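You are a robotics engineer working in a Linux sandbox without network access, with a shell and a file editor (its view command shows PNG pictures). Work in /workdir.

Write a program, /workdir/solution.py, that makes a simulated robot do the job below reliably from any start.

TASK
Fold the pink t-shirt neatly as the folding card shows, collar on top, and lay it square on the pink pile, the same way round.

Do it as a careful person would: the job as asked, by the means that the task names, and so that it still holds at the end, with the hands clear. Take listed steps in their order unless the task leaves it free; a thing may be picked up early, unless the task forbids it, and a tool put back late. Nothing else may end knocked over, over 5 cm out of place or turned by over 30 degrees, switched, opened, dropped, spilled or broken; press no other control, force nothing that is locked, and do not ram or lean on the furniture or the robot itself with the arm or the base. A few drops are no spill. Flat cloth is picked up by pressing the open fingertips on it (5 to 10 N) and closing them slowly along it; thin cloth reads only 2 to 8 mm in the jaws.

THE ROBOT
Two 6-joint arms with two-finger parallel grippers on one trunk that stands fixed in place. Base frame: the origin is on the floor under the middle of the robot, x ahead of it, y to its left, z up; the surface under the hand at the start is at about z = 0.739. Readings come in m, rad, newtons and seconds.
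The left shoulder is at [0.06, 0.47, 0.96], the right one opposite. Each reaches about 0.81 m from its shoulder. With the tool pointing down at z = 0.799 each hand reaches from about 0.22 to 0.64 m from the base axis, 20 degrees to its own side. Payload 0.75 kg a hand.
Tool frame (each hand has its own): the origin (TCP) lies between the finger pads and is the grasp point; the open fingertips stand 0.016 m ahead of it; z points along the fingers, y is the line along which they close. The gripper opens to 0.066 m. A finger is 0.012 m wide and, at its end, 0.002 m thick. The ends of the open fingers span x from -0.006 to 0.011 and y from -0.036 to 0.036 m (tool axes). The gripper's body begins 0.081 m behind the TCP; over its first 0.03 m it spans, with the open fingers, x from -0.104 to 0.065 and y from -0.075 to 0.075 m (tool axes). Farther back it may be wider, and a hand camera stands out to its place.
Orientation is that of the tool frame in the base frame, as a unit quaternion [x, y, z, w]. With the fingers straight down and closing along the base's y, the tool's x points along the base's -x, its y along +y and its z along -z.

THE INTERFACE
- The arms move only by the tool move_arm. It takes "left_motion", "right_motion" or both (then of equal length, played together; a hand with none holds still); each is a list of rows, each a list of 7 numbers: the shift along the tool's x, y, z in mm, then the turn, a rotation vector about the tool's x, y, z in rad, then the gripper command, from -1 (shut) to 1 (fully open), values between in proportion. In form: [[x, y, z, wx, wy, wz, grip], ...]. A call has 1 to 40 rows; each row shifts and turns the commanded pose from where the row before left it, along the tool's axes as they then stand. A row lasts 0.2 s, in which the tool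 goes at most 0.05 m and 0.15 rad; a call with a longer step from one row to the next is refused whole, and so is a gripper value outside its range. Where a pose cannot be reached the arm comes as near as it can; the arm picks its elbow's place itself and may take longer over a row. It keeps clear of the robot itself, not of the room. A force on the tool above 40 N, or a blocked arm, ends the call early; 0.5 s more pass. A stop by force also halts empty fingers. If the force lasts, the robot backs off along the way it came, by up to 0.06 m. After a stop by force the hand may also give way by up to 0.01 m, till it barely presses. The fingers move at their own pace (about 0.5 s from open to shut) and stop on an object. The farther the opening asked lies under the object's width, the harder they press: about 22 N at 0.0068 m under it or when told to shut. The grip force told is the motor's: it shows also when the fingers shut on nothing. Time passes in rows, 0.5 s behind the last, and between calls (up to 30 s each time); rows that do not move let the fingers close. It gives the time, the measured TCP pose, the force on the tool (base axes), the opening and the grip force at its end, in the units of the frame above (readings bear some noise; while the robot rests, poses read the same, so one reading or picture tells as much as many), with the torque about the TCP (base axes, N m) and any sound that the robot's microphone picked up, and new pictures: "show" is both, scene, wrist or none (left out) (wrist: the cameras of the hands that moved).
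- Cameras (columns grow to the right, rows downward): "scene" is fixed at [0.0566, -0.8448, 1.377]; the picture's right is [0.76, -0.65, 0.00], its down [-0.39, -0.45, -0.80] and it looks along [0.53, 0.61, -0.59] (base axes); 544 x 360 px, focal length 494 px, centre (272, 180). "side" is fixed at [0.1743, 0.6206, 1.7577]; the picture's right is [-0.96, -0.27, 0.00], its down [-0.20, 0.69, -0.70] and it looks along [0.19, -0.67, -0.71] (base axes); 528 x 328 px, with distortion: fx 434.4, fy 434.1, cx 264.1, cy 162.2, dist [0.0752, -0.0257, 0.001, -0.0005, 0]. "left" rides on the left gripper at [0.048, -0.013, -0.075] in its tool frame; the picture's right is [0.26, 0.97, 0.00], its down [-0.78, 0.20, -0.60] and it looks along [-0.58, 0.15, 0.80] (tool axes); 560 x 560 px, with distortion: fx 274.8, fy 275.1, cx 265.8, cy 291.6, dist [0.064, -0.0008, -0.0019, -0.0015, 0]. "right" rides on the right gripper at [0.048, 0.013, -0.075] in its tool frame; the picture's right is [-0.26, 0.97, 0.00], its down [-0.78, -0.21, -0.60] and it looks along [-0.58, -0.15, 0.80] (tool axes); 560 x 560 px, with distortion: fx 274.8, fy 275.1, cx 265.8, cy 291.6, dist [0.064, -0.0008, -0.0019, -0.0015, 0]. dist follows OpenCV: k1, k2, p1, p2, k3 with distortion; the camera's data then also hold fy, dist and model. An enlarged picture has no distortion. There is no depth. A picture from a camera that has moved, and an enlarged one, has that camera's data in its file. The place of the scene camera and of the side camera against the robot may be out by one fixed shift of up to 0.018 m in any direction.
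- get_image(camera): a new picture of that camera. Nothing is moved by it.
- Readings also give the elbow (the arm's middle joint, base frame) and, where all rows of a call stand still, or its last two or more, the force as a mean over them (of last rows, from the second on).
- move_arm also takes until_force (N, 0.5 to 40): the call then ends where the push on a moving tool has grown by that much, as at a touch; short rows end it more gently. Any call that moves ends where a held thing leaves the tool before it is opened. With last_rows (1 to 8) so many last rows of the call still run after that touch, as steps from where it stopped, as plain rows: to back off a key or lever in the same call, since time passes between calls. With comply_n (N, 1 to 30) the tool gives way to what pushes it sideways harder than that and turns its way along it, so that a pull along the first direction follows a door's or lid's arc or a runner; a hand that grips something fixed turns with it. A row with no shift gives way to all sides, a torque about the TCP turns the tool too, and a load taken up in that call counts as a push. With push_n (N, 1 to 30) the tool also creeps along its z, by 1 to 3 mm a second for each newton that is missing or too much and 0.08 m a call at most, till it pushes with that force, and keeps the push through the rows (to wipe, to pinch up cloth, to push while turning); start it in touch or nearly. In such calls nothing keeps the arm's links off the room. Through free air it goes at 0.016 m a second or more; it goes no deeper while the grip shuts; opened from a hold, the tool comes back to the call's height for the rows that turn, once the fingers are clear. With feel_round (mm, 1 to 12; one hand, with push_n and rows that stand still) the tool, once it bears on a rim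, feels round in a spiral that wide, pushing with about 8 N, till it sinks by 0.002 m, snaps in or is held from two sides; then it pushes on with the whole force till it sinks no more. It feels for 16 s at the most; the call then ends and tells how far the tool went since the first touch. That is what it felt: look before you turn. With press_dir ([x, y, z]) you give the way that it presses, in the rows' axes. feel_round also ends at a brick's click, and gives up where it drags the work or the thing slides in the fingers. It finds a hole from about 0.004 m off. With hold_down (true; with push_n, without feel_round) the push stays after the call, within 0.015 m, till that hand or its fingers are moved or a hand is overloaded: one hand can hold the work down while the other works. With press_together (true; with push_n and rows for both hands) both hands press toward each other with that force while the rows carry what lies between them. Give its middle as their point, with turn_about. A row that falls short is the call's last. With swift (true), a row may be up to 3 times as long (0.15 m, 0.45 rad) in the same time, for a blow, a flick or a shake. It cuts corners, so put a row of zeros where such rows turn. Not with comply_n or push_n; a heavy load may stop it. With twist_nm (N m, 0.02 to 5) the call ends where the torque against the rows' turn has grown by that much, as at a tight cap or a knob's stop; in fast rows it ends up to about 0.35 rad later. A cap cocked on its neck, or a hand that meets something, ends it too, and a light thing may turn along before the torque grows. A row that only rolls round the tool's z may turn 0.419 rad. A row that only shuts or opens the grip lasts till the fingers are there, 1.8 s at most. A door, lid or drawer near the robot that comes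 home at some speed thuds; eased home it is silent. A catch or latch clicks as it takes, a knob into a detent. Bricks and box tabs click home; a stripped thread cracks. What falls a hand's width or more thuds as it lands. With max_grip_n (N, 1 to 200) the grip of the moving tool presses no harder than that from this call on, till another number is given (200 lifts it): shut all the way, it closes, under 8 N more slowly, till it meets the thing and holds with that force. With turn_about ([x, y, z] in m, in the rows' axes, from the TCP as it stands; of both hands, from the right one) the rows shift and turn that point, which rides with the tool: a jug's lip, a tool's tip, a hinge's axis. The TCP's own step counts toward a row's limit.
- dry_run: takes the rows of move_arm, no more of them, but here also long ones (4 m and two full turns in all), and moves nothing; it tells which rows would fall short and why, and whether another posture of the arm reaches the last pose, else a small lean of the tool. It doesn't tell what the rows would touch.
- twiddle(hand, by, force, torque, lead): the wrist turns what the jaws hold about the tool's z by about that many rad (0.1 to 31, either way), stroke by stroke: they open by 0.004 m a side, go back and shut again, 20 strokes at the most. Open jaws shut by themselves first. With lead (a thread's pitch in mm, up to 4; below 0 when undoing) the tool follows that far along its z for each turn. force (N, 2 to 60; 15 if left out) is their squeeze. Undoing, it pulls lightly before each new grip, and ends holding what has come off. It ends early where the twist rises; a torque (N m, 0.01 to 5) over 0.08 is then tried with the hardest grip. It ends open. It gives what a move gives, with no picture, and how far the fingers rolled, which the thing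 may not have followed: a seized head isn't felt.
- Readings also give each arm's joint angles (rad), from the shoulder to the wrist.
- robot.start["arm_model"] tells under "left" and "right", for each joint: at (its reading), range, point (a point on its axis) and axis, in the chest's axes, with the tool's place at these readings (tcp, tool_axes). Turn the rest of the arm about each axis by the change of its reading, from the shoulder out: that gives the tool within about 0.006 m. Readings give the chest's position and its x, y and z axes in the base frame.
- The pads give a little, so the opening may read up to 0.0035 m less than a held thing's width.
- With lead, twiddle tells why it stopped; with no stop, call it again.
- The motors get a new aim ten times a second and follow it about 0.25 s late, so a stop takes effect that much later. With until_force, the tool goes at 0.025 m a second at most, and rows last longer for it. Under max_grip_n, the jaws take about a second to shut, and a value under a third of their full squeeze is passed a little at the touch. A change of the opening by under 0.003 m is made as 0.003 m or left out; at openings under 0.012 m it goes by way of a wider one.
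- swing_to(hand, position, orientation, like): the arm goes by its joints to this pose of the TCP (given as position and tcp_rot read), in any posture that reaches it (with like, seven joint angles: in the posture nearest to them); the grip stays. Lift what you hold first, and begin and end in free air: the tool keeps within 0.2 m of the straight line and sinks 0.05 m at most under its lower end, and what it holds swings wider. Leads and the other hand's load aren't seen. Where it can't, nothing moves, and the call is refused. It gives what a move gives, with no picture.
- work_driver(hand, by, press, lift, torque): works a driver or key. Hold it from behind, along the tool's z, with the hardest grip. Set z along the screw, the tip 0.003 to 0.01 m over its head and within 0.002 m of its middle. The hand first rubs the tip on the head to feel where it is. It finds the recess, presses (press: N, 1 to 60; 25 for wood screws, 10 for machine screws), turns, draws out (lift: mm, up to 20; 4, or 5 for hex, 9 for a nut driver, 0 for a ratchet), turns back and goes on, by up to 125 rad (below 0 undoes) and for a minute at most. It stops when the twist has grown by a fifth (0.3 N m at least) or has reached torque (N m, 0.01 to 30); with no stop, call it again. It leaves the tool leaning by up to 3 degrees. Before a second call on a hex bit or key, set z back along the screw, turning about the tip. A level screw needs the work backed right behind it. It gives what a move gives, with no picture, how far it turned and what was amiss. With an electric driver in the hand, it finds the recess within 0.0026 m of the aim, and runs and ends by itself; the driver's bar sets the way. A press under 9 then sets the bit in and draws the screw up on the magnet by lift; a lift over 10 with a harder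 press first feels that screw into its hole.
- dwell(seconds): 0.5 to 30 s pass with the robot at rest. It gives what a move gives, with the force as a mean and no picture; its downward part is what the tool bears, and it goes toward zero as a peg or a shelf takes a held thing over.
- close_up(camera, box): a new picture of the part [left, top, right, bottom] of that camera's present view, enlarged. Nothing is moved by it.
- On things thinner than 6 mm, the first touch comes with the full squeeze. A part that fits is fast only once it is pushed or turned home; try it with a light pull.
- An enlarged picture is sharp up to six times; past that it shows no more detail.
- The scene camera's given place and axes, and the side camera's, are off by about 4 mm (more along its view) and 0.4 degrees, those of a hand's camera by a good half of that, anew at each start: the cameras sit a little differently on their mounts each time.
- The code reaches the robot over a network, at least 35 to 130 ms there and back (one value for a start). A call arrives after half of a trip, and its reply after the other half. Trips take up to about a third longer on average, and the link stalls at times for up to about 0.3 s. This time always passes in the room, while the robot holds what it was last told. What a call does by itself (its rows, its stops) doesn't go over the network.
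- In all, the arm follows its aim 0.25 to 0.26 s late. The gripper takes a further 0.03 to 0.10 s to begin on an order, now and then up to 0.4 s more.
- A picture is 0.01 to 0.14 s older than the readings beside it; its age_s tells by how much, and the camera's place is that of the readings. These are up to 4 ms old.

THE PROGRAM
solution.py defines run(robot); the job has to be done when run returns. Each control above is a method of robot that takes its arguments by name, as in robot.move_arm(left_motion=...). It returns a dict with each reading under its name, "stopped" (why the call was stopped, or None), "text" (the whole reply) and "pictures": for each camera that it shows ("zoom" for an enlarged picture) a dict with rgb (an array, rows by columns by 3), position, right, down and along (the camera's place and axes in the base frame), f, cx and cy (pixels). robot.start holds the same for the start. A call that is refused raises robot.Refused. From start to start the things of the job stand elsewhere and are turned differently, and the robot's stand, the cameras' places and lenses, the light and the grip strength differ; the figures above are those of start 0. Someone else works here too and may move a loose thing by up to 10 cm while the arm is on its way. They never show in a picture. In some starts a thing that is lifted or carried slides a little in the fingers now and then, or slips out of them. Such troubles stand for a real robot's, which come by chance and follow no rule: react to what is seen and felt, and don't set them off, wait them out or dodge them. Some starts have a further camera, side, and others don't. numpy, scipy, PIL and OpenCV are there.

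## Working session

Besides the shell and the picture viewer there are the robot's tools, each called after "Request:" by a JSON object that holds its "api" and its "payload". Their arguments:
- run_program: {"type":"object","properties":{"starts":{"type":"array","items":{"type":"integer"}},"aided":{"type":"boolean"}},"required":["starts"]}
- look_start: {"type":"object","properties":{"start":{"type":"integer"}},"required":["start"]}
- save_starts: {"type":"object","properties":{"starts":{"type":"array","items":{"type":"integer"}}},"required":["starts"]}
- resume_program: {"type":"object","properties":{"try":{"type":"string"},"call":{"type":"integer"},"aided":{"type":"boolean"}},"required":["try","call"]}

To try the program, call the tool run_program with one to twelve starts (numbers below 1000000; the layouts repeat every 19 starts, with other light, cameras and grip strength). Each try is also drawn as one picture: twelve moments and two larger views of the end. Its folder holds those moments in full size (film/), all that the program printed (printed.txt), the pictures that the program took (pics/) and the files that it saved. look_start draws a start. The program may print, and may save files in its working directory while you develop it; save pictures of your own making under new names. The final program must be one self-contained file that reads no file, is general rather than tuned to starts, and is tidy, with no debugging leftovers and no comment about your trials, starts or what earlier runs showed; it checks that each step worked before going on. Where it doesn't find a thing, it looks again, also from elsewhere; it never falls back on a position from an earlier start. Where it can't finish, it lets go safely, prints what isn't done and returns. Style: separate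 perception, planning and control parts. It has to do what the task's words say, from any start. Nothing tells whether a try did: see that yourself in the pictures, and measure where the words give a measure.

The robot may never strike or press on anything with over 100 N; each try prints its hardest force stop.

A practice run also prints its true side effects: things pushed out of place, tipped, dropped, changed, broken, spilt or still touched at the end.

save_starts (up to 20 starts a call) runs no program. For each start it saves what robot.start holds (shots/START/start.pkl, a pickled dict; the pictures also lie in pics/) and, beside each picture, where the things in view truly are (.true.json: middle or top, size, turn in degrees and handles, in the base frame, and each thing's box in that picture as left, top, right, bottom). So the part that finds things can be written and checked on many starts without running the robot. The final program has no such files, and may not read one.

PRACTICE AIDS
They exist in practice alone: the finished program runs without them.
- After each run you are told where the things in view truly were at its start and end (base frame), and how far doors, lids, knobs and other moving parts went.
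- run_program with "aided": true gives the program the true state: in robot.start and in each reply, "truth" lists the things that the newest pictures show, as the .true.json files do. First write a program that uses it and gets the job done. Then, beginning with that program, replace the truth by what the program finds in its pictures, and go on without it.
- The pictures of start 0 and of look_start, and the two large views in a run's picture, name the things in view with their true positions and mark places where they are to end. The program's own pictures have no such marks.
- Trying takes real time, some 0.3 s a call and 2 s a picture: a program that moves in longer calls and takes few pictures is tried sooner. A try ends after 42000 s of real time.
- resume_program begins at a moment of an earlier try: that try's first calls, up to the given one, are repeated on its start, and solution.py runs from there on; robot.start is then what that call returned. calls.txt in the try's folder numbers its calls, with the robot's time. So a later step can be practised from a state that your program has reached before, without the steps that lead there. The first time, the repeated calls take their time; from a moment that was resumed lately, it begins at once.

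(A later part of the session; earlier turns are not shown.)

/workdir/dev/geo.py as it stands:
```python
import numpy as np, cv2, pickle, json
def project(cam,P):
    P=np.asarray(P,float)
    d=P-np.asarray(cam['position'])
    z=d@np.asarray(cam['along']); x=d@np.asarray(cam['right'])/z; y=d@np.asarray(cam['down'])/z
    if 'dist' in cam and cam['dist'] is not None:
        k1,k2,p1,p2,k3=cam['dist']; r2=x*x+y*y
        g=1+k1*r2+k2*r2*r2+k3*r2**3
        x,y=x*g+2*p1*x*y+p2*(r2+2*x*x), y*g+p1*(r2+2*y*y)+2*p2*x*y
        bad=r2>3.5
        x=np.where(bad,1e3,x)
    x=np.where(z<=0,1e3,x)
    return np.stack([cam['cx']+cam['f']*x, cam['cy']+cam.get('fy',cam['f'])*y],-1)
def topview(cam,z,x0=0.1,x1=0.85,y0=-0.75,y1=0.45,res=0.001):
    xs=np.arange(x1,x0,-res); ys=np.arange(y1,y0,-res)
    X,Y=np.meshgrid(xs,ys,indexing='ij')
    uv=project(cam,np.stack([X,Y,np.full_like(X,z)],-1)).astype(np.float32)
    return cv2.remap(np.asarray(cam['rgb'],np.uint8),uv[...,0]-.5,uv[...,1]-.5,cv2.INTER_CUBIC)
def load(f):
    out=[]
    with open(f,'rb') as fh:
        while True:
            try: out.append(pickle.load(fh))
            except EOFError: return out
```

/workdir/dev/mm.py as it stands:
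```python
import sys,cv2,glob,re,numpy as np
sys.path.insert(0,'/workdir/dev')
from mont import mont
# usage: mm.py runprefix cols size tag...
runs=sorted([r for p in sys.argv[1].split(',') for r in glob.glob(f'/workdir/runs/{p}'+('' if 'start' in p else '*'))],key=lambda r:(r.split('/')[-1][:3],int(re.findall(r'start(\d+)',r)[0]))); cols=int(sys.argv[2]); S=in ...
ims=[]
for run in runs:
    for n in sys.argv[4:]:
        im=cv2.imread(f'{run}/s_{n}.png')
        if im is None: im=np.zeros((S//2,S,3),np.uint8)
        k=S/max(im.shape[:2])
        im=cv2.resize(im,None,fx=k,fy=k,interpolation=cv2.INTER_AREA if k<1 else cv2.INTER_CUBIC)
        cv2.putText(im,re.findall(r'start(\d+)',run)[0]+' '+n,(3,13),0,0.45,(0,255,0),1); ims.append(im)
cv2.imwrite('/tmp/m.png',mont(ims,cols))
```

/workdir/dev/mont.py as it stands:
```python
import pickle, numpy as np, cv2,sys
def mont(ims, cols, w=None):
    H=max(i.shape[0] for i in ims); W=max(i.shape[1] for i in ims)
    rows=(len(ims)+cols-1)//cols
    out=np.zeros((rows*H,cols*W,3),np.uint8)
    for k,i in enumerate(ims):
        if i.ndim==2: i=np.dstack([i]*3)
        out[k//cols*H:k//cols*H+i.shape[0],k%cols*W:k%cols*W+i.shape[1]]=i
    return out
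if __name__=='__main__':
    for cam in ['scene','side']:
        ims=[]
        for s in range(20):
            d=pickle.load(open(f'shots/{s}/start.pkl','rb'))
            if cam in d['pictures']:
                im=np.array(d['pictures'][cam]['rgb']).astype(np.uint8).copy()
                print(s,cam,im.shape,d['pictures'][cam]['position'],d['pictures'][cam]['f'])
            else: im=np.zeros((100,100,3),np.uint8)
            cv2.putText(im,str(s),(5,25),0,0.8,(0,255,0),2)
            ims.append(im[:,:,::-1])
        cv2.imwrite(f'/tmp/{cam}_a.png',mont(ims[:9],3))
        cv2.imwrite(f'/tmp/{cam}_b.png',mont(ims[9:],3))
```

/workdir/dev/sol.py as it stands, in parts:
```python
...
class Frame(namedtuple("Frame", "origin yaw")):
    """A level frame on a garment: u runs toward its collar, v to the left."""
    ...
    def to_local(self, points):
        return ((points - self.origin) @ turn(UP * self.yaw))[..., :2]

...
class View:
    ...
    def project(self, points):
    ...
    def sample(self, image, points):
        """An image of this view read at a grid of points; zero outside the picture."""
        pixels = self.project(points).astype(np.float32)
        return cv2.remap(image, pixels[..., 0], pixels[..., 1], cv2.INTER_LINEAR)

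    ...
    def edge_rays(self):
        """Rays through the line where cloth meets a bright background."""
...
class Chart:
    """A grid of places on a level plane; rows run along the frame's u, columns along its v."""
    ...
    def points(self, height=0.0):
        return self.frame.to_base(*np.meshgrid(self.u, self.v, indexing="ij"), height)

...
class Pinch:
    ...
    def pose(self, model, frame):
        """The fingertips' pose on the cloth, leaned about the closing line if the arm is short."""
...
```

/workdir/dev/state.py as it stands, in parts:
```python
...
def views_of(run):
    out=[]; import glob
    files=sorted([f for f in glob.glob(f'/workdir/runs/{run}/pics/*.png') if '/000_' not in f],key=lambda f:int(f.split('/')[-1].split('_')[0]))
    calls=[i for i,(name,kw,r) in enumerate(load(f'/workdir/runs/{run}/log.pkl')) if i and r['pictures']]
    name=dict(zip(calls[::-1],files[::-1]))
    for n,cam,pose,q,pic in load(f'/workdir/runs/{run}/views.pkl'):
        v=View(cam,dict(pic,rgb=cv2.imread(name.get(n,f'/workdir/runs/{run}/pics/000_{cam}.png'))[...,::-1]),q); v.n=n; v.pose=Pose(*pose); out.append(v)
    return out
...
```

View /tmp/l.png

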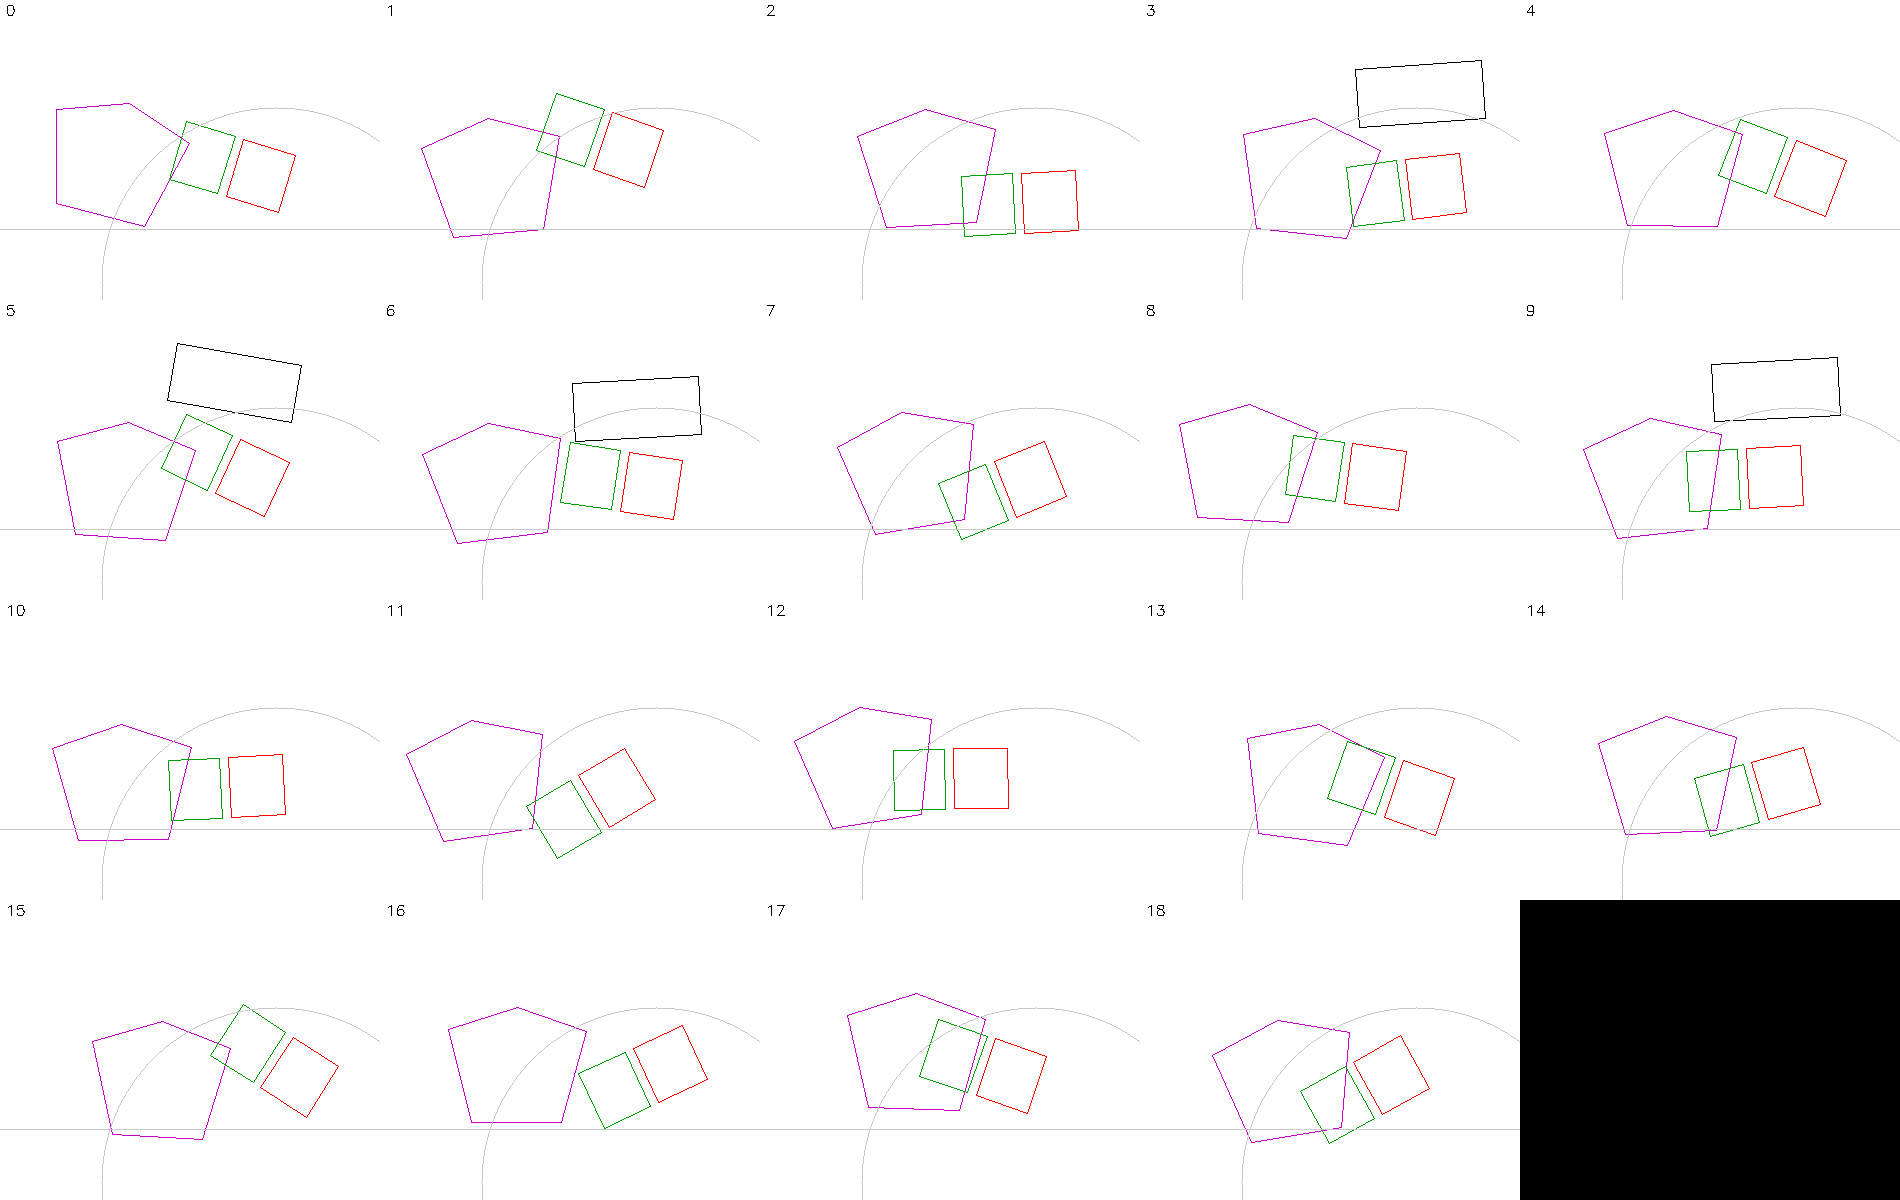

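View /tmp/m.png

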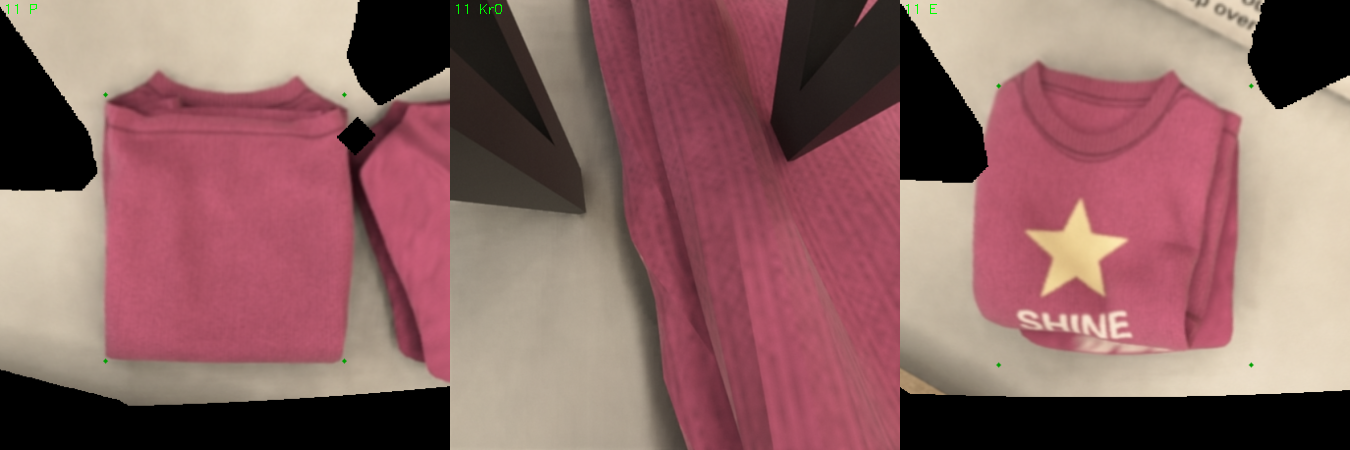

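```bash
cd /workdir && python3 dev/mm.py 008 9 215 B C D; for s in 0 6 8 11 13; do echo == $s; awk '/^L .*local/{p=1} p{print} /^C /{exit}' runs/008_start$s/dev.txt | grep -v "clos\|get_" | cut -c1-230; done
```

```text
== 0
L left local [-0. -5.  0.] 1.00 (233,-83,-2.1)
L right local [17.  4.  0.] 1.00 (239,-69,-6.1)
[61] move 1s t=65.6 | l [525 129 760] e[-2.2 -1.5 -2.1] F[-10   7   2] o26.7 | r [283  70 761] e[ 3.9 -2.3 -0.7] F[1 1 2] o29.4 
[62] move 1s t=66.4 | r [280  70 757] e[ 0.8 -2.5 -4.2] F[-2 -6  1] o29.4 
[63] move 4s t=67.3 | l [525 128 740] e[-1.9 -2.5  0.3] F[-4  4  2] o26.7 | r [280  70 741] e[ 1.  -2.5  1.2] F[ -5 -14   6] o28.9 
[64] move 10s t=68.1 | l [525 128 739] e[-2.1 -2.4  3.1] F[-13  10   7] o27.3 | r [280  71 740] e[ 1.6 -1.4  2.5] F[ -4 -11   9] o28.9 
[67] move 88s t=75.2 | l [527 125 740] e[ 0.3 -5.8  4.8] F[-5  4  7] o2.4 | r [282  74 741] e[3.1 1.8 4.1] F[1 2 5] o2.7 
[68] move 18s t=76.8 | l [528  73 824] e[-3.6 -3.3 -4.4] F[-5  4 -2] o2.4 | r [277  47 769] e[ 0.3 -3.5 -9. ] F[ 4 14 -4] o2.4 
[69] move 27s t=79.0 | l [562 197 817] e[ -3.6  -1.6 -11.3] F[13 -7 -2] o2.4 | r [298 151 780] e[1.3 0.4 1.9] F[ 0 -1  3] o2.4 
L apex (272,25,0.0) 0.0 ([[-2, -43], [22, 130], [316, 162], [294, 51], [372, -6]], 92)
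[72] move 37s t=81.8 | l [564 -18 750] e[-1.3 -0.4 -0. ] F[-11  10   5] o2.4 | r [297  61 744] e[-0.2 -3.2 -6.2] F[ 3  8 -3] o2.4 
[73] move 23s t=82.8 | l [565 -27 753] e[-0.2  0.2  0. ] F[-1  2  2] o20.3 | r [296  51 747] e[-1.4 -3.1 -6.3] F[ 4  8 -3] o19.4 
[74] move 17s t=84.2 | l [563 -35 798] e[ -2.9   2.3 -14.6] F[ 4 -3 -4] o20.3 | r [296  42 805] e[-1.2 -2.8 -8. ] F[ 4  7 -3] o19.4 
[75] move 2s t=87.8 | l [ 439  185 1005] e[-0.9 -0.2 -3.9] F[ 8 -4  2] o65.9 | r [ 441 -137 1006] e[ 0.9 -2.  -2.6] F[ 0  1 -5] o65.6 
C (256,29,0.4) 0.65 ([[16, -50], [26, 17], [328, -69], [311, 46], [390, -12]], 23) -84:65 -85:66 -82:69 -84:73 -85:81 u2:378 u6:379 u203:379
== 6
L left local [3. 1. 0.] 1.00 (227,-71,1.7)
L right local [17. 12.  0.] 1.00 (233,-60,-1.8)
[72] move 1s t=84.0 | l [511 159 769] e[ 3.  -1.4  0.4] F[-2  1  2] o30.7 | r [268  82 766] e[ 1.6 -0.1 -2.4] F[ -4 -14   1] o32.8 
[73] move 1s t=84.8 | l [505 163 762] e[-2.8  2.6 -6.5] F[ 8 -6 -2] o30.7 
[74] move 0s t=85.5 | l [508 160 766] e[ 0.4  0.3 -2.2] F[-9  6  2] o30.7 
[75] move 3s t=86.5 | l [511 159 748] e[ 3.4 -1.2  1.3] F[2 0 2] o30.7 | r [270  85 746] e[3.  2.6 0.2] F[1 0 3] o32.8 
[76] move 8s t=87.2 | l [511 159 745] e[ 3.6 -1.1  1.5] F[0 0 3] o30.7 | r [270  85 746] e[3.1 2.7 3.2] F[-1 -4  6] o32.8 
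[77] move 9s t=88.0 | l [512 159 745] e[ 3.8 -1.2  4.6] F[-3  3  8] o30.8 | r [270  85 745] e[3.1 2.8 4.6] F[ -4 -10   8] o32.9 
[80] move 123s t=95.2 | l [514 157 745] e[ 5.8 -3.2  6.5] F[ 1 -1  6] o5.0 | r [271  87 746] e[4.6 4.2 6.2] F[3 9 9] o2.2 
[81] move 22s t=96.8 | l [517 106 830] e[-0.4  0.2 -3. ] F[-11   8   0] o5.0 | r [267  58 773] e[ 0.6 -2.1 -8.7] F[ 2 13 -2] o2.0 
[82] move 37s t=99.7 | l [568 196 830] e[ 0.1 -0.  -2.6] F[-14   7   0] o3.1 | r [302 149 779] e[ 0.2  0.  -3.3] F[ -6 -12   2] o2.0 
L apex (272,25,0.0) 0.0 ([[-5, -72], [11, 129], [312, 165], [286, 43], [367, 3]], 96)
[85] move 40s t=102.4 | l [571 -11 756] e[ 3.6  3.4 -0.1] F[-8  8  6] o3.1 | r [300  67 751] e[-1.2 -1.7 -5.8] F[ 4  8 -3] o2.0 
[86] move 16s t=103.4 | l [571 -19 755] e[ 3.9  5.4 -4.6] F[-10  11   5] o20.2 | r [300  57 752] e[-1.3 -1.2 -7. ] F[ 4  7 -5] o19.7 
[87] move 17s t=104.6 | l [568 -30 803] e[  0.2   4.7 -15.9] F[ 6 -5 -3] o20.2 | r [299  48 811] e[-2.8 -0.5 -8.2] F[ 4  7 -4] o19.9 
[88] move 3s t=108.2 | l [ 440  184 1010] e[-0.4 -0.6 -4.9] F[ 7 -4  2] o65.9 | r [ 439 -136 1011] e[-1.  -1.1 -4.4] F[-1  0 -3] o65.5 
C (259,20,-0.2) 0.67 ([[11, -71], [19, 43], [313, -65], [304, 39], [382, -1]], 31) -85:78 -83:78 -86:73 -86:74 -86:72 u5:372 u4:374 u2:377
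== 8
L left local [ 2. -7.  0.] 1.00 (228,-89,2.1)
L right local [28.  5.  0.] 1.00 (233,-64,-5.1)
[59] move 1s t=72.4 | l [508 146 766] e[ 1.8  0.5 -2. ] F[-8  6  2] o27.5 | r [281  78 767] e[ 3.2  0.6 -0.1] F[ 0 -4  2] o29.0 
[60] move 1s t=73.2 | r [279  77 768] e[ 1.7 -0.2  0.1] F[1 3 0] o29.0 
[61] move 4s t=74.3 | l [509 145 747] e[ 2.7 -0.4  1.2] F[0 1 3] o27.5 | r [279  77 749] e[ 1.3 -0.5  4. ] F[ -4 -12   8] o28.6 
[62] move 10s t=75.1 | l [509 145 746] e[ 3.  -0.5  3.5] F[-3  2  5] o27.5 
[63] move 10s t=75.9 | l [509 145 746] e[ 3.  -0.5  5.1] F[-3  4  8] o27.5 
[66] move 85s t=83.3 | l [511 143 747] e[ 4.8 -3.3  6.9] F[-5  6  8] o2.6 | r [281  80 750] e[3.7 2.4 5.3] F[1 3 9] o2.2 
[67] move 21s t=84.9 | l [515  92 832] e[-0.2 -0.4 -1.9] F[-10   9   0] o2.4 | r [273  55 776] e[-2.4 -1.3 -7.5] F[ 3 13 -4] o2.2 
[68] move 35s t=87.4 | l [566 196 834] e[ 0.8 -2.2  0.3] F[-12   6   1] o2.4 | r [305 154 784] e[1.3 2.8 0.6] F[-2 -3  2] o2.2 
L apex (272,25,0.0) 0.0 ([[-19, -8], [6, 134], [313, 174], [279, 57], [358, -8]], 100)
[71] move 33s t=90.6 | l [569 -19 760] e[ 3.7 -1.   3.9] F[-2  2  3] o2.4 | r [303  65 754] e[-1.3  0.3 -1.4] F[ 4  7 -3] o2.2 
[72] move 16s t=91.6 | l [567 -26 758] e[ 2.1  1.7 -1.2] F[-7  8  4] o19.6 | r [301  55 756] e[-2.7  0.8 -2.7] F[ 4  8 -3] o19.8 
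[73] move 15s t=92.9 | l [567 -35 808] e[  1.2   2.9 -10.3] F[ 6 -7 -4] o19.6 | r [302  44 814] e[-2.  -0.9 -5.2] F[ 4  7 -3] o20.0 
[74] move 4s t=96.7 | l [ 440  185 1011] e[-0.4 -0.4 -4.1] F[ 6 -5  0] o66.0 | r [ 440 -135 1010] e[ 0.5 -0.4 -5.3] F[ 1  2 -2] o63.6 
C (246,43,-3.8) 0.58 ([[10, -32], [26, 6], [333, -50], [303, 59], [385, -1]], 27) -85:49 -84:60 -85:66 -82:75 -81:79 u1:378 u12:378 u237:377
== 11
L left local [-3. -4.  0.] 1.00 (220,-79,3.9)
L right local [22.  5.  0.] 1.00 (228,-59,-1.8)
[59] move 1s t=63.9 | l [490 169 765] e[ 0.6  3.9 -1.5] F[2 0 3] o24.1 | r [276  84 765] e[ 3.7 -1.  -1.4] F[ 0 -2  3] o29.2 
[60] move 1s t=64.6 | l [492 166 765] e[ 1.7  0.6 -1. ] F[-7  6  2] o24.1 | r [274  85 764] e[ 1.8  0.1 -1.7] F[-1 -1  2] o29.2 
[61] move 4s t=65.6 | l [493 165 745] e[2.7 0.1 0.7] F[1 0 2] o24.1 | r [274  84 745] e[ 1.7 -0.6  1.1] F[ -4 -12   6] o29.5 
[62] move 9s t=66.3 | l [493 165 742] e[2.9 0.  1.5] F[0 0 4] o24.1 | r [274  85 745] e[2.4 0.2 2.8] F[ -3 -12   8] o29.5 
[63] move 9s t=67.1 | l [493 165 742] e[ 3.  -0.1  3.7] F[ 1 -1  8] o24.5 
[66] move 25s t=69.5 | l [501 159 743] e[6.3 1.  5.1] F[-7  5  7] o2.5 | r [273  77 746] e[1.2 4.3 4.5] F[ 3 12  2] o1.8 
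[67] move 19s t=71.2 | l [502 102 831] e[ 1.5  2.4 -3.4] F[-8  8  0] o2.5 | r [268  48 773] e[-2.7 -2.4 -9.3] F[ 3 12 -4] o1.8 
[68] move 25s t=73.5 | l [564 200 831] e[-0.3  0.5 -3. ] F[-11   5   0] o2.5 | r [311 151 779] e[-1.   0.2 -3.5] F[ -6 -13   1] o1.8 
L apex (272,25,0.0) 0.0 ([[1, -20], [16, 147], [311, 180], [299, 51], [367, 2]], 98)
[71] move 32s t=76.3 | l [568 -14 753] e[ 4.   6.1 -1.8] F[-7  6  5] o2.5 | r [309  63 748] e[-3.3 -1.1 -6.1] F[ 5  9 -4] o1.8 
[72] move 19s t=77.7 | l [568 -25 754] e[ 4.2  5.5 -3.6] F[-4  5  2] o20.5 | r [308  54 751] e[-3.4 -0.6 -6.1] F[ 4  9 -4] o19.8 
[73] move 13s t=78.9 | l [565 -31 799] e[  1.6   9.3 -18.8] F[ 0 -1 -4] o20.5 | r [309  44 810] e[-3.4 -0.1 -7.2] F[ 5  8 -4] o20.2 
[74] move 4s t=82.6 | l [ 438  185 1010] e[-1.9 -0.2 -3.8] F[ 7 -4  1] o65.9 | r [ 439 -135 1009] e[-1.1 -0.3 -4.1] F[ 0  0 -3] o65.9 
C (255,30,-2.5) 0.55 ([[22, -35], [18, 21], [326, -51], [317, 49], [386, 4]], 21) -77:70 -84:73 -85:66 -84:77 -85:81 u5:379 u8:378 u9:377
== 13
L left local [-0. -3.  0.] 1.00 (218,-82,8.7)
L right local [-0.  0.  0.] 1.00 (198,-64,3.1)
[74] move 1s t=89.3 | l [466 184 766] e[-0.6 -0.5  1.9] F[-2  1  3] o24.0 | r [256  82 756] e[ 6.4 -2.7 -8.1] F[1 0 2] o28.5 
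[75] move 1s t=90.0 | r [250  82 754] e[  0.4  -1.8 -10.1] F[ -4 -14   3] o28.5 
[76] move 4s t=91.0 | l [466 184 745] e[-0.6 -0.7  2.4] F[ 1 -1  2] o24.0 | r [250  86 746] e[1.1 1.5 3.8] F[0 3 2] o28.5  STOP None ["right hand out of reach, approached as far as the arm can: row 2 (row 2: the arm would meet the
[77] move 9s t=91.8 | l [465 185 741] e[-0.4  1.  -1. ] F[ 4 -1  8] o24.3 | r [250  86 746] e[0.  0.2 4. ] F[0 3 3] o28.5 
[78] move 10s t=92.6 | r [250  86 746] e[0.  0.2 7.7] F[0 4 2] o28.5  STOP None ["right hand out of reach, approached as far as the arm can: row 1 (row 1: the arm would meet the robot's body; short by 0.013 m and 0.017 rad)"]
[79] move 11s t=93.4 | r [250  86 746] e[0. 0. 4.] F[2 4 1] o28.5 
[80] move 11s t=94.1 | r [250  86 746] e[0. 0. 8.] F[1 4 2] o28.5  STOP None ["right hand out of reach, approached as far as the arm can: row 1 (row 1: the arm would meet the robot's body; short by 0.013 m and 0.017 rad)"]
[81] move 11s t=94.9 | r [250  86 746] e[0. 0. 4.] F[0 4 2] o28.5 
[82] move 9s t=95.7 | r [250  86 746] e[0. 0. 8.] F[2 3 1] o28.5  STOP None ["right hand out of reach, approached as far as the arm can: row 1 (row 1: the arm would meet the robot's body; short by 0.012 m and 0.017 rad)"]
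[83] move 9s t=96.5 | r [250  86 746] e[0. 0. 4.] F[2 5 1] o28.5 
[84] move 9s t=97.2 | r [250  86 746] e[0. 0. 8.] F[0 4 2] o28.5  STOP None ["right hand out of reach, approached as far as the arm can: row 1 (row 1: the arm would meet the robot's body; short by 0.012 m and 0.017 rad)"]
[87] move 37s t=100.0 | l [467 183 742] e[ 0.8 -0.3  0.7] F[0 0 3] o3.6 | r [250  82 743] e[-0.9 -3.4 -2.6] F[ -2 -10   2] o4.2  STOP stopped in row 5 (left hand): the held thing left the tool; the commanded pose is now the measur
[88] move 19s t=101.3 | l [480 133 832] e[-0.5  1.3 -0.6] F[-7  4  0] o2.4 | r [248  61 774] e[-2.1 -1.4 -6. ] F[ 3 14 -3] o1.8 
[89] move 37s t=104.0 | l [563 199 831] e[-1.1 -1.  -1.5] F[-13   7  -1] o2.4 | r [330 153 783] e[-1.2  1.8  2.8] F[-3 -6  2] o1.8 
L apex (272,25,0.0) 0.0 ([[-21, -20], [31, 115], [309, 177], [275, 65], [356, -6]], 97)
[92] move 36s t=106.9 | l [567 -14 752] e[ 3.   5.9 -0.6] F[-7  6  5] o2.4 | r [327  64 748] e[-4.2 -0.2 -4.5] F[ 5  9 -3] o1.8 
[93] move 20s t=108.3 | l [566 -24 752] e[ 2.6  6.1 -3.3] F[0 0 3] o19.8 | r [327  54 750] e[-4.2 -0.2 -5.1] F[ 6  8 -4] o19.8 
[94] move 13s t=109.5 | l [563 -35 802] e[ -1.1   4.9 -13.4] F[ 11 -11  -3] o19.8 | r [328  46 811] e[-3.   1.9 -4.3] F[ 5  9 -3] o19.8 
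[95] move 5s t=113.4 | l [ 436  185 1010] e[-3.9 -0.1 -1.7] F[ 8 -5  2] o65.7 | r [ 439 -136 1006] e[-0.7 -1.2 -5.4] F[-1  1 -4] o65.7 
C (239,52,-6.2) 0.60 ([[19, -45], [61, -2], [347, -53], [305, 66], [392, 1]], 32) -84:-50 -82:63 -84:59 -77:77 -75:84 u2:382 u18:381 u255:378[ WARN:0@0.045] global loadsave.cpp:275 findDecoder imread_('/workdir/runs/008_start2/s_C.png'): can't open/read file: check file path/integrity
[ WARN:0@0.045] global loadsave.cpp:275 findDecoder imread_('/workdir/runs/008_start2/s_D.png'): can't open/read file: check file path/integrity
[ WARN:0@0.067] global loadsave.cpp:275 findDecoder imread_('/workdir/runs/008_start4/s_C.png'): can't open/read file: check file path/integrity
[ WARN:0@0.067] global loadsave.cpp:275 findDecoder imread_('/workdir/runs/008_start4/s_D.png'): can't open/read file: check file path/integrity
[ WARN:0@0.072] global loadsave.cpp:275 findDecoder imread_('/workdir/runs/008_start5/s_C.png'): can't open/read file: check file path/integrity
[ WARN:0@0.072] global loadsave.cpp:275 findDecoder imread_('/workdir/runs/008_start5/s_D.png'): can't open/read file: check file path/integrity
[ WARN:0@0.125] global loadsave.cpp:275 findDecoder imread_('/workdir/runs/008_start12/s_C.png'): can't open/read file: check file path/integrity
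[ WARN:0@0.125] global loadsave.cpp:275 findDecoder imread_('/workdir/runs/008_start12/s_D.png'): can't open/read file: check file path/integrity
```

View /tmp/m.png

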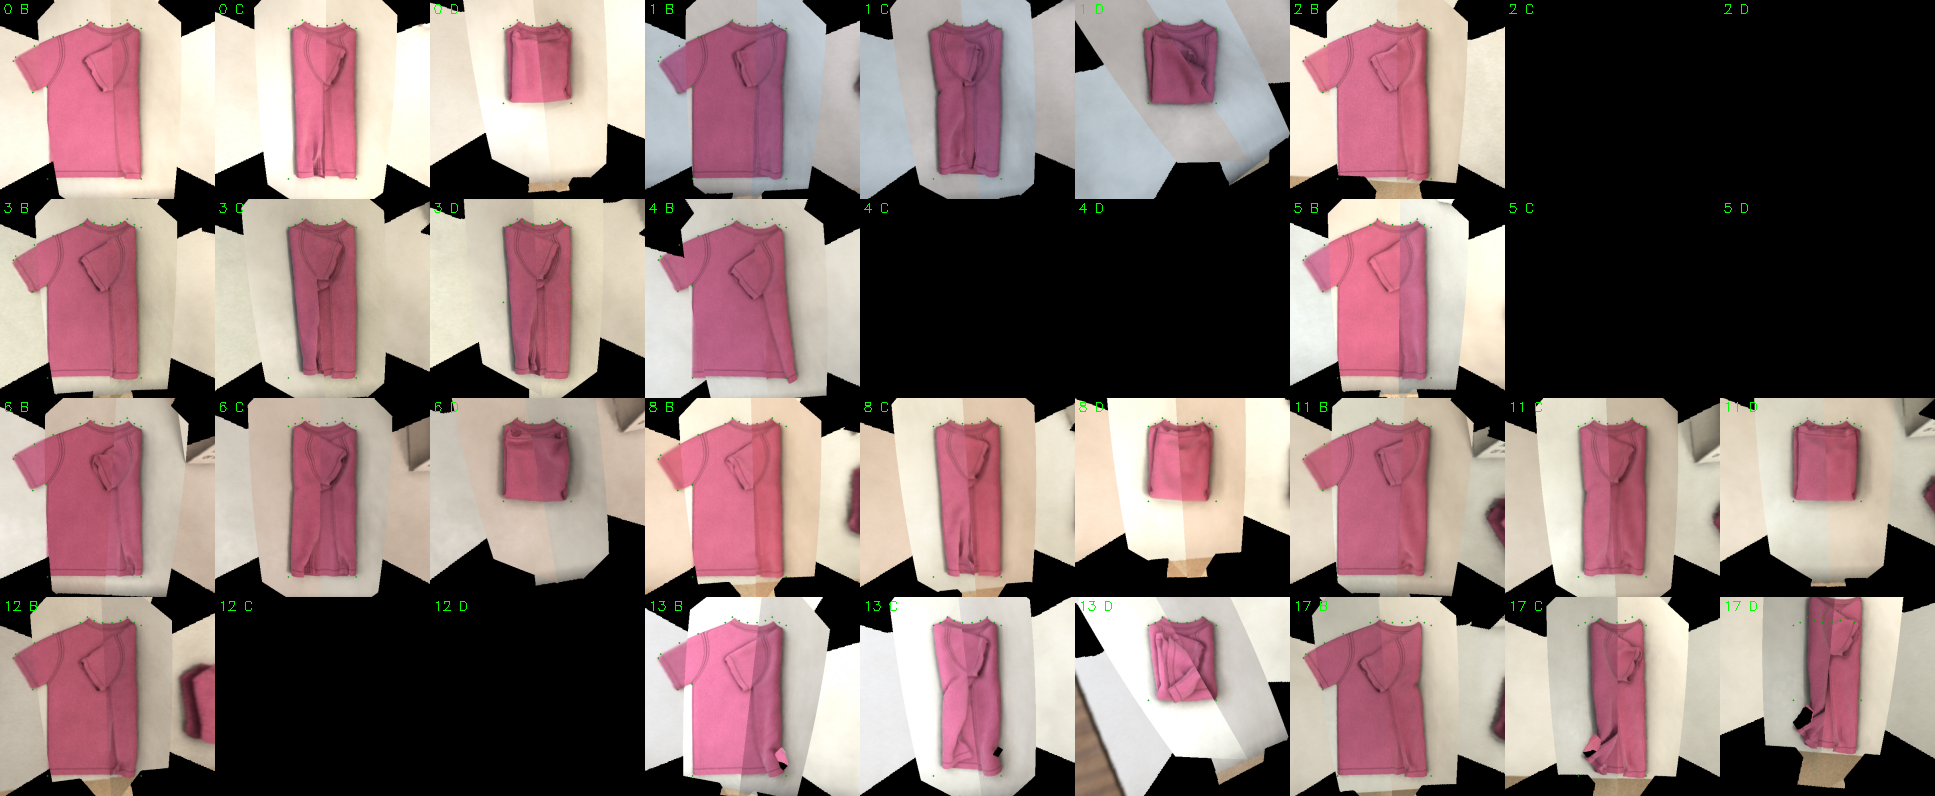

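```bash
cd /workdir && grep -h "^R apex\|^B \|^B2 " runs/008_start{0,8,11,3}/dev.txt | cut -c1-190; cat > /tmp/v.py <<'E'
import sys; sys.path.insert(0,'/workdir/dev')
from state import *
from mont import mont
ims=[]
for v in views_of('008_start11'):
    if v.n in (38,39,69,70,96,97):
        im=v.rgb.copy(); 
        for p in v.project(v.pose.p+v.edge_rays@v.pose.R.T): cv2.circle(im,(int(p[0]),int(p[1])),2,(0,255,0),-1)
        ims.append(cv2.resize(im[::-1,::-1,::-1],(320,320),interpolation=cv2.INTER_AREA))
a=np.hstack(ims); ims=[]
for s in range(19):
    st=pickle.load(open(f'/workdir/shots/{s}/start.pkl','rb')); ims.append(cv2.resize(np.asarray(st['pictures']['scene']['rgb'],np.uint8)[...,::-1],(274,180),interpolation=cv2.INTER_AREA))
b=mont(ims,7); W=min(a.shape[1],b.shape[1])
cv2.imwrite('/tmp/m.png',np.vstack([a[:,:W],b[:,:W]]))
E
python3 /tmp/v.py
```

```text
R apex (239,-20,0.8) 1.0 ([[10, -122], [16, 165], [327, 228], [308, -170], [391, -7]], 93)
B (238,6,-2.2) 0.78 ([[15, -51], [12, 145], [319, 221], [311, 49], [388, -10]], 19) -84:135 -82:143 -81:145 -81:227 -81:119 u1:376 u7:377 u5:377
B2 (231,-75,-2.5) 0.68 ([[18, -50], [28, 154], [318, 219], [313, 46], [392, -12]], 19) -85:32 -86:147 -270:138 -84:225 -85:124 u4:383 u13:381 u15:380
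R apex (229,-14,2.0) 0.625 ([[16, -113], [2, 155], [310, 235], [304, -169], [384, 3]], 88)
B (228,3,-1.9) 0.80 ([[8, -24], [3, 154], [306, 236], [304, 68], [387, 7]], 20) -78:146 -76:146 -270:146 -72:225 -72:123 u-1:378 u6:380 u4:382
B2 (219,-73,0.3) 0.54 ([[14, -19], [28, 162], [310, 227], [305, 57], [389, -3]], 20) -75:-18 -270:148 -270:135 -83:225 -82:121 u-1:382 u15:382 u20:380
R apex (235,-10,0.0) 0.0 ([[17, -124], [-16, 145], [286, 246], [312, -169], [374, 19]], 89)
B (223,-12,2.6) 0.76 ([[22, -25], [9, 154], [310, 235], [322, 55], [389, 7]], 23) -66:150 -270:146 -75:146 -78:228 -82:122 u54:376 u7:380 u7:381
B2 (215,-67,2.1) 0.63 ([[28, -25], [26, 160], [309, 231], [323, 50], [392, 3]], 22) -67:-27 -270:148 -270:137 -83:224 -86:121 u30:381 u14:383 u18:382
R apex (225,-6,0.3) 0.7 ([[13, -136], [0, 147], [306, 230], [312, -176], [384, -1]], 93)
B (222,3,-1.4) 0.76 ([[6, -26], [0, 149], [303, 229], [299, 65], [381, 2]], 19) -76:146 -77:146 -77:147 -73:224 -71:124 u-1:375 u6:380 u5:379
B2 (213,-70,-0.5) 0.64 ([[11, -28], [21, 155], [307, 223], [302, 55], [386, -7]], 19) -80:0 -83:147 -85:139 -82:224 -81:125 u2:385 u12:383 u18:381
```

View /tmp/m.png

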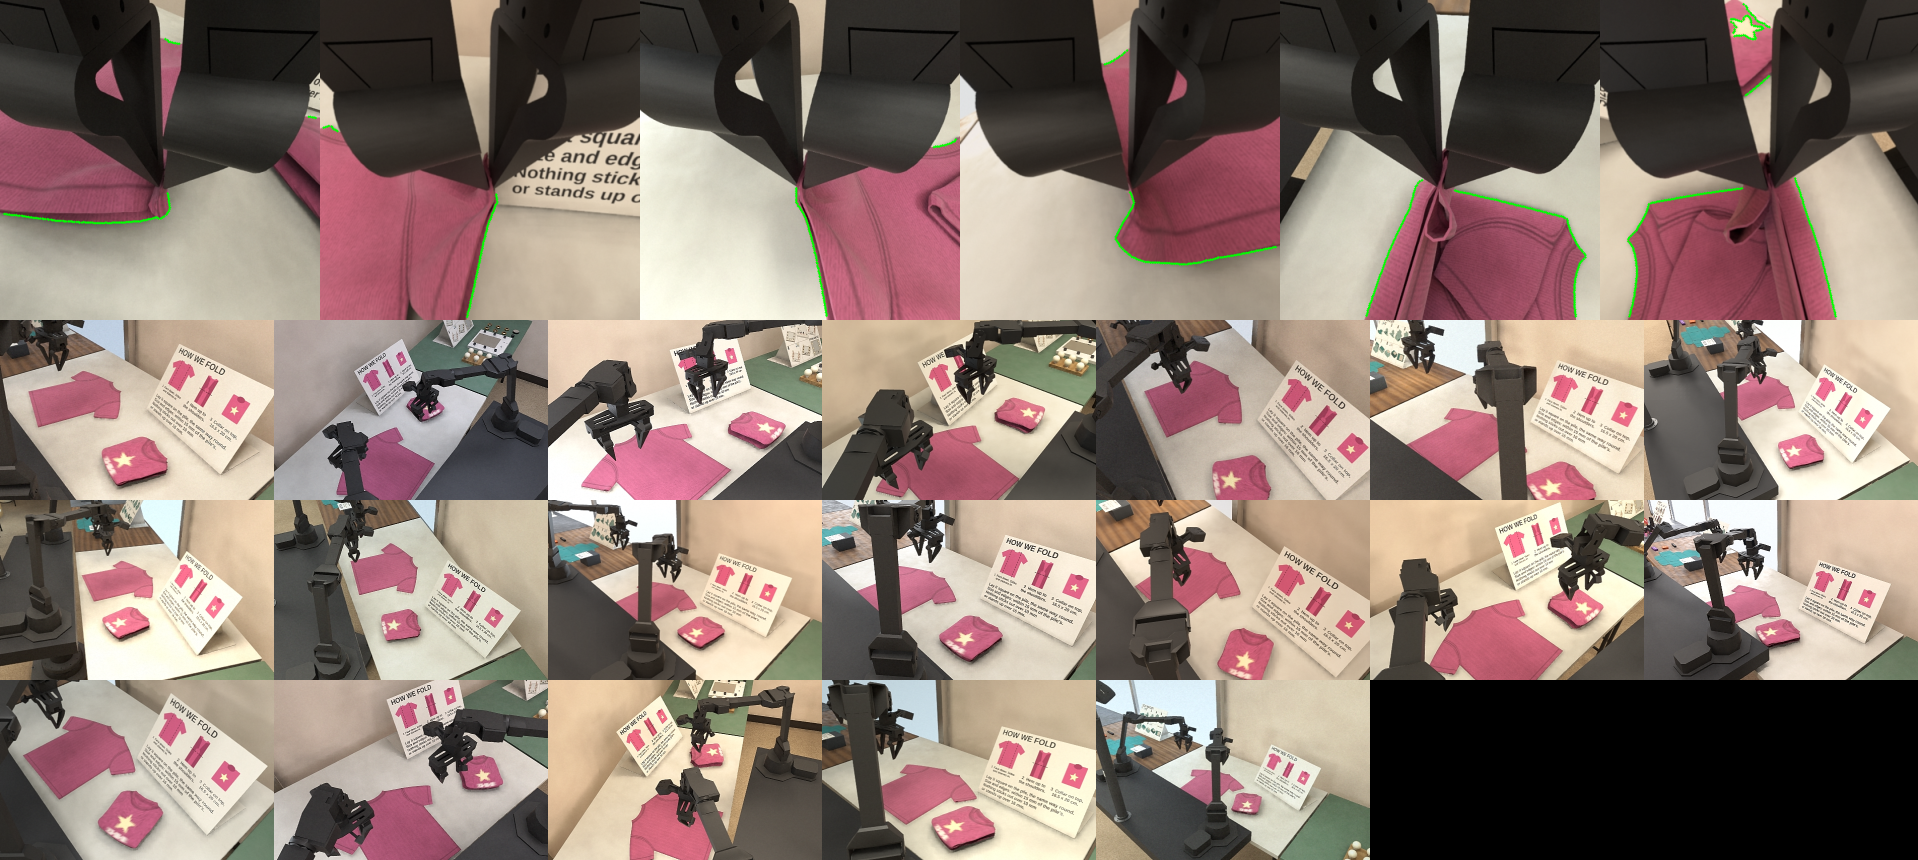

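```bash
cd /workdir && cat > dev/pile0.py <<'E'
import sys; sys.path.insert(0,'/workdir/dev')
from state import *
from mont import mont
ims=[]
for s in (0,1,2,3,4,5,6,8,11,12,13,17):
    run=f'008_start{s}'; V={v.n:v for v in views_of(run)}; L=load(f'runs/{run}/log.pkl')
    t=max([t for t in L[24][2]['truth'] if t['name'].startswith('folded')],key=lambda t:t['centre'][2])
    if s<2: print(t)
    f=Frame(np.array(t['centre']),np.radians(t['yaw']+90)); ch=Chart(f,(-.15,.15),(-.15,.15),.001)
    im=V[24].sample(V[24].rgb,ch.points(0.005))
    for g in range(0,300,50): im[g,::3]=0; im[::3,g]=0
    ims.append(np.ascontiguousarray(im[::-1,::-1,::-1])); print(s,t['size'],f.to_local(V[24].pose.p).round(3),'star',im[122,151],'pink',im[175,131],'table',im[31,151])
cv2.imwrite('/tmp/m.png',mont(ims,6))
E
python3 dev/pile0.py
```

```text
{'name': 'folded pink t-shirt', 'centre': [0.414, -0.42, 0.77], 'size': [0.18, 0.199, 0.02], 'yaw': -107.0, 'tilt': 0, 'foot_top_z': [0.76, 0.78]}
0 [0.18, 0.199, 0.02] [0.026 0.045] star [254 255 207] pink [237 112 141] table [236 218 194]
{'name': 'folded pink t-shirt', 'centre': [0.5, -0.379, 0.771], 'size': [0.18, 0.199, 0.02], 'yaw': -109.0, 'tilt': 0, 'foot_top_z': [0.761, 0.781]}
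1 [0.18, 0.199, 0.02] [0.007 0.031] star [237 235 197] pink [196 104 157] table [0 0 0]
2 [0.18, 0.199, 0.02] [0.029 0.042] star [255 249 198] pink [229 108 134] table [179 165 145]
3 [0.18, 0.199, 0.02] [0.028 0.045] star [255 254 206] pink [225 107 133] table [254 242 214]
4 [0.18, 0.199, 0.02] [0.029 0.041] star [255 253 200] pink [209 101 134] table [225 218 203]
5 [0.18, 0.199, 0.02] [0.028 0.044] star [255 255 210] pink [215 110 147] table [215 216 205]
6 [0.18, 0.199, 0.02] [0.024 0.042] star [255 255 220] pink [227 112 148] table [239 232 220]
8 [0.18, 0.199, 0.02] [0.031 0.041] star [255 252 189] pink [241 108 133] table [241 214 185]
11 [0.18, 0.199, 0.02] [0.028 0.04 ] star [250 232 179] pink [188  88 111] table [212 198 177]
12 [0.18, 0.199, 0.02] [0.03  0.043] star [237 218 165] pink [189  88 114] table [182 170 154]
13 [0.18, 0.199, 0.02] [0.027 0.043] star [241 230 193] pink [171  83 112] table [192 188 180]
17 [0.18, 0.199, 0.02] [0.026 0.044] star [250 233 174] pink [210 102 132] table [200 190 172]
```

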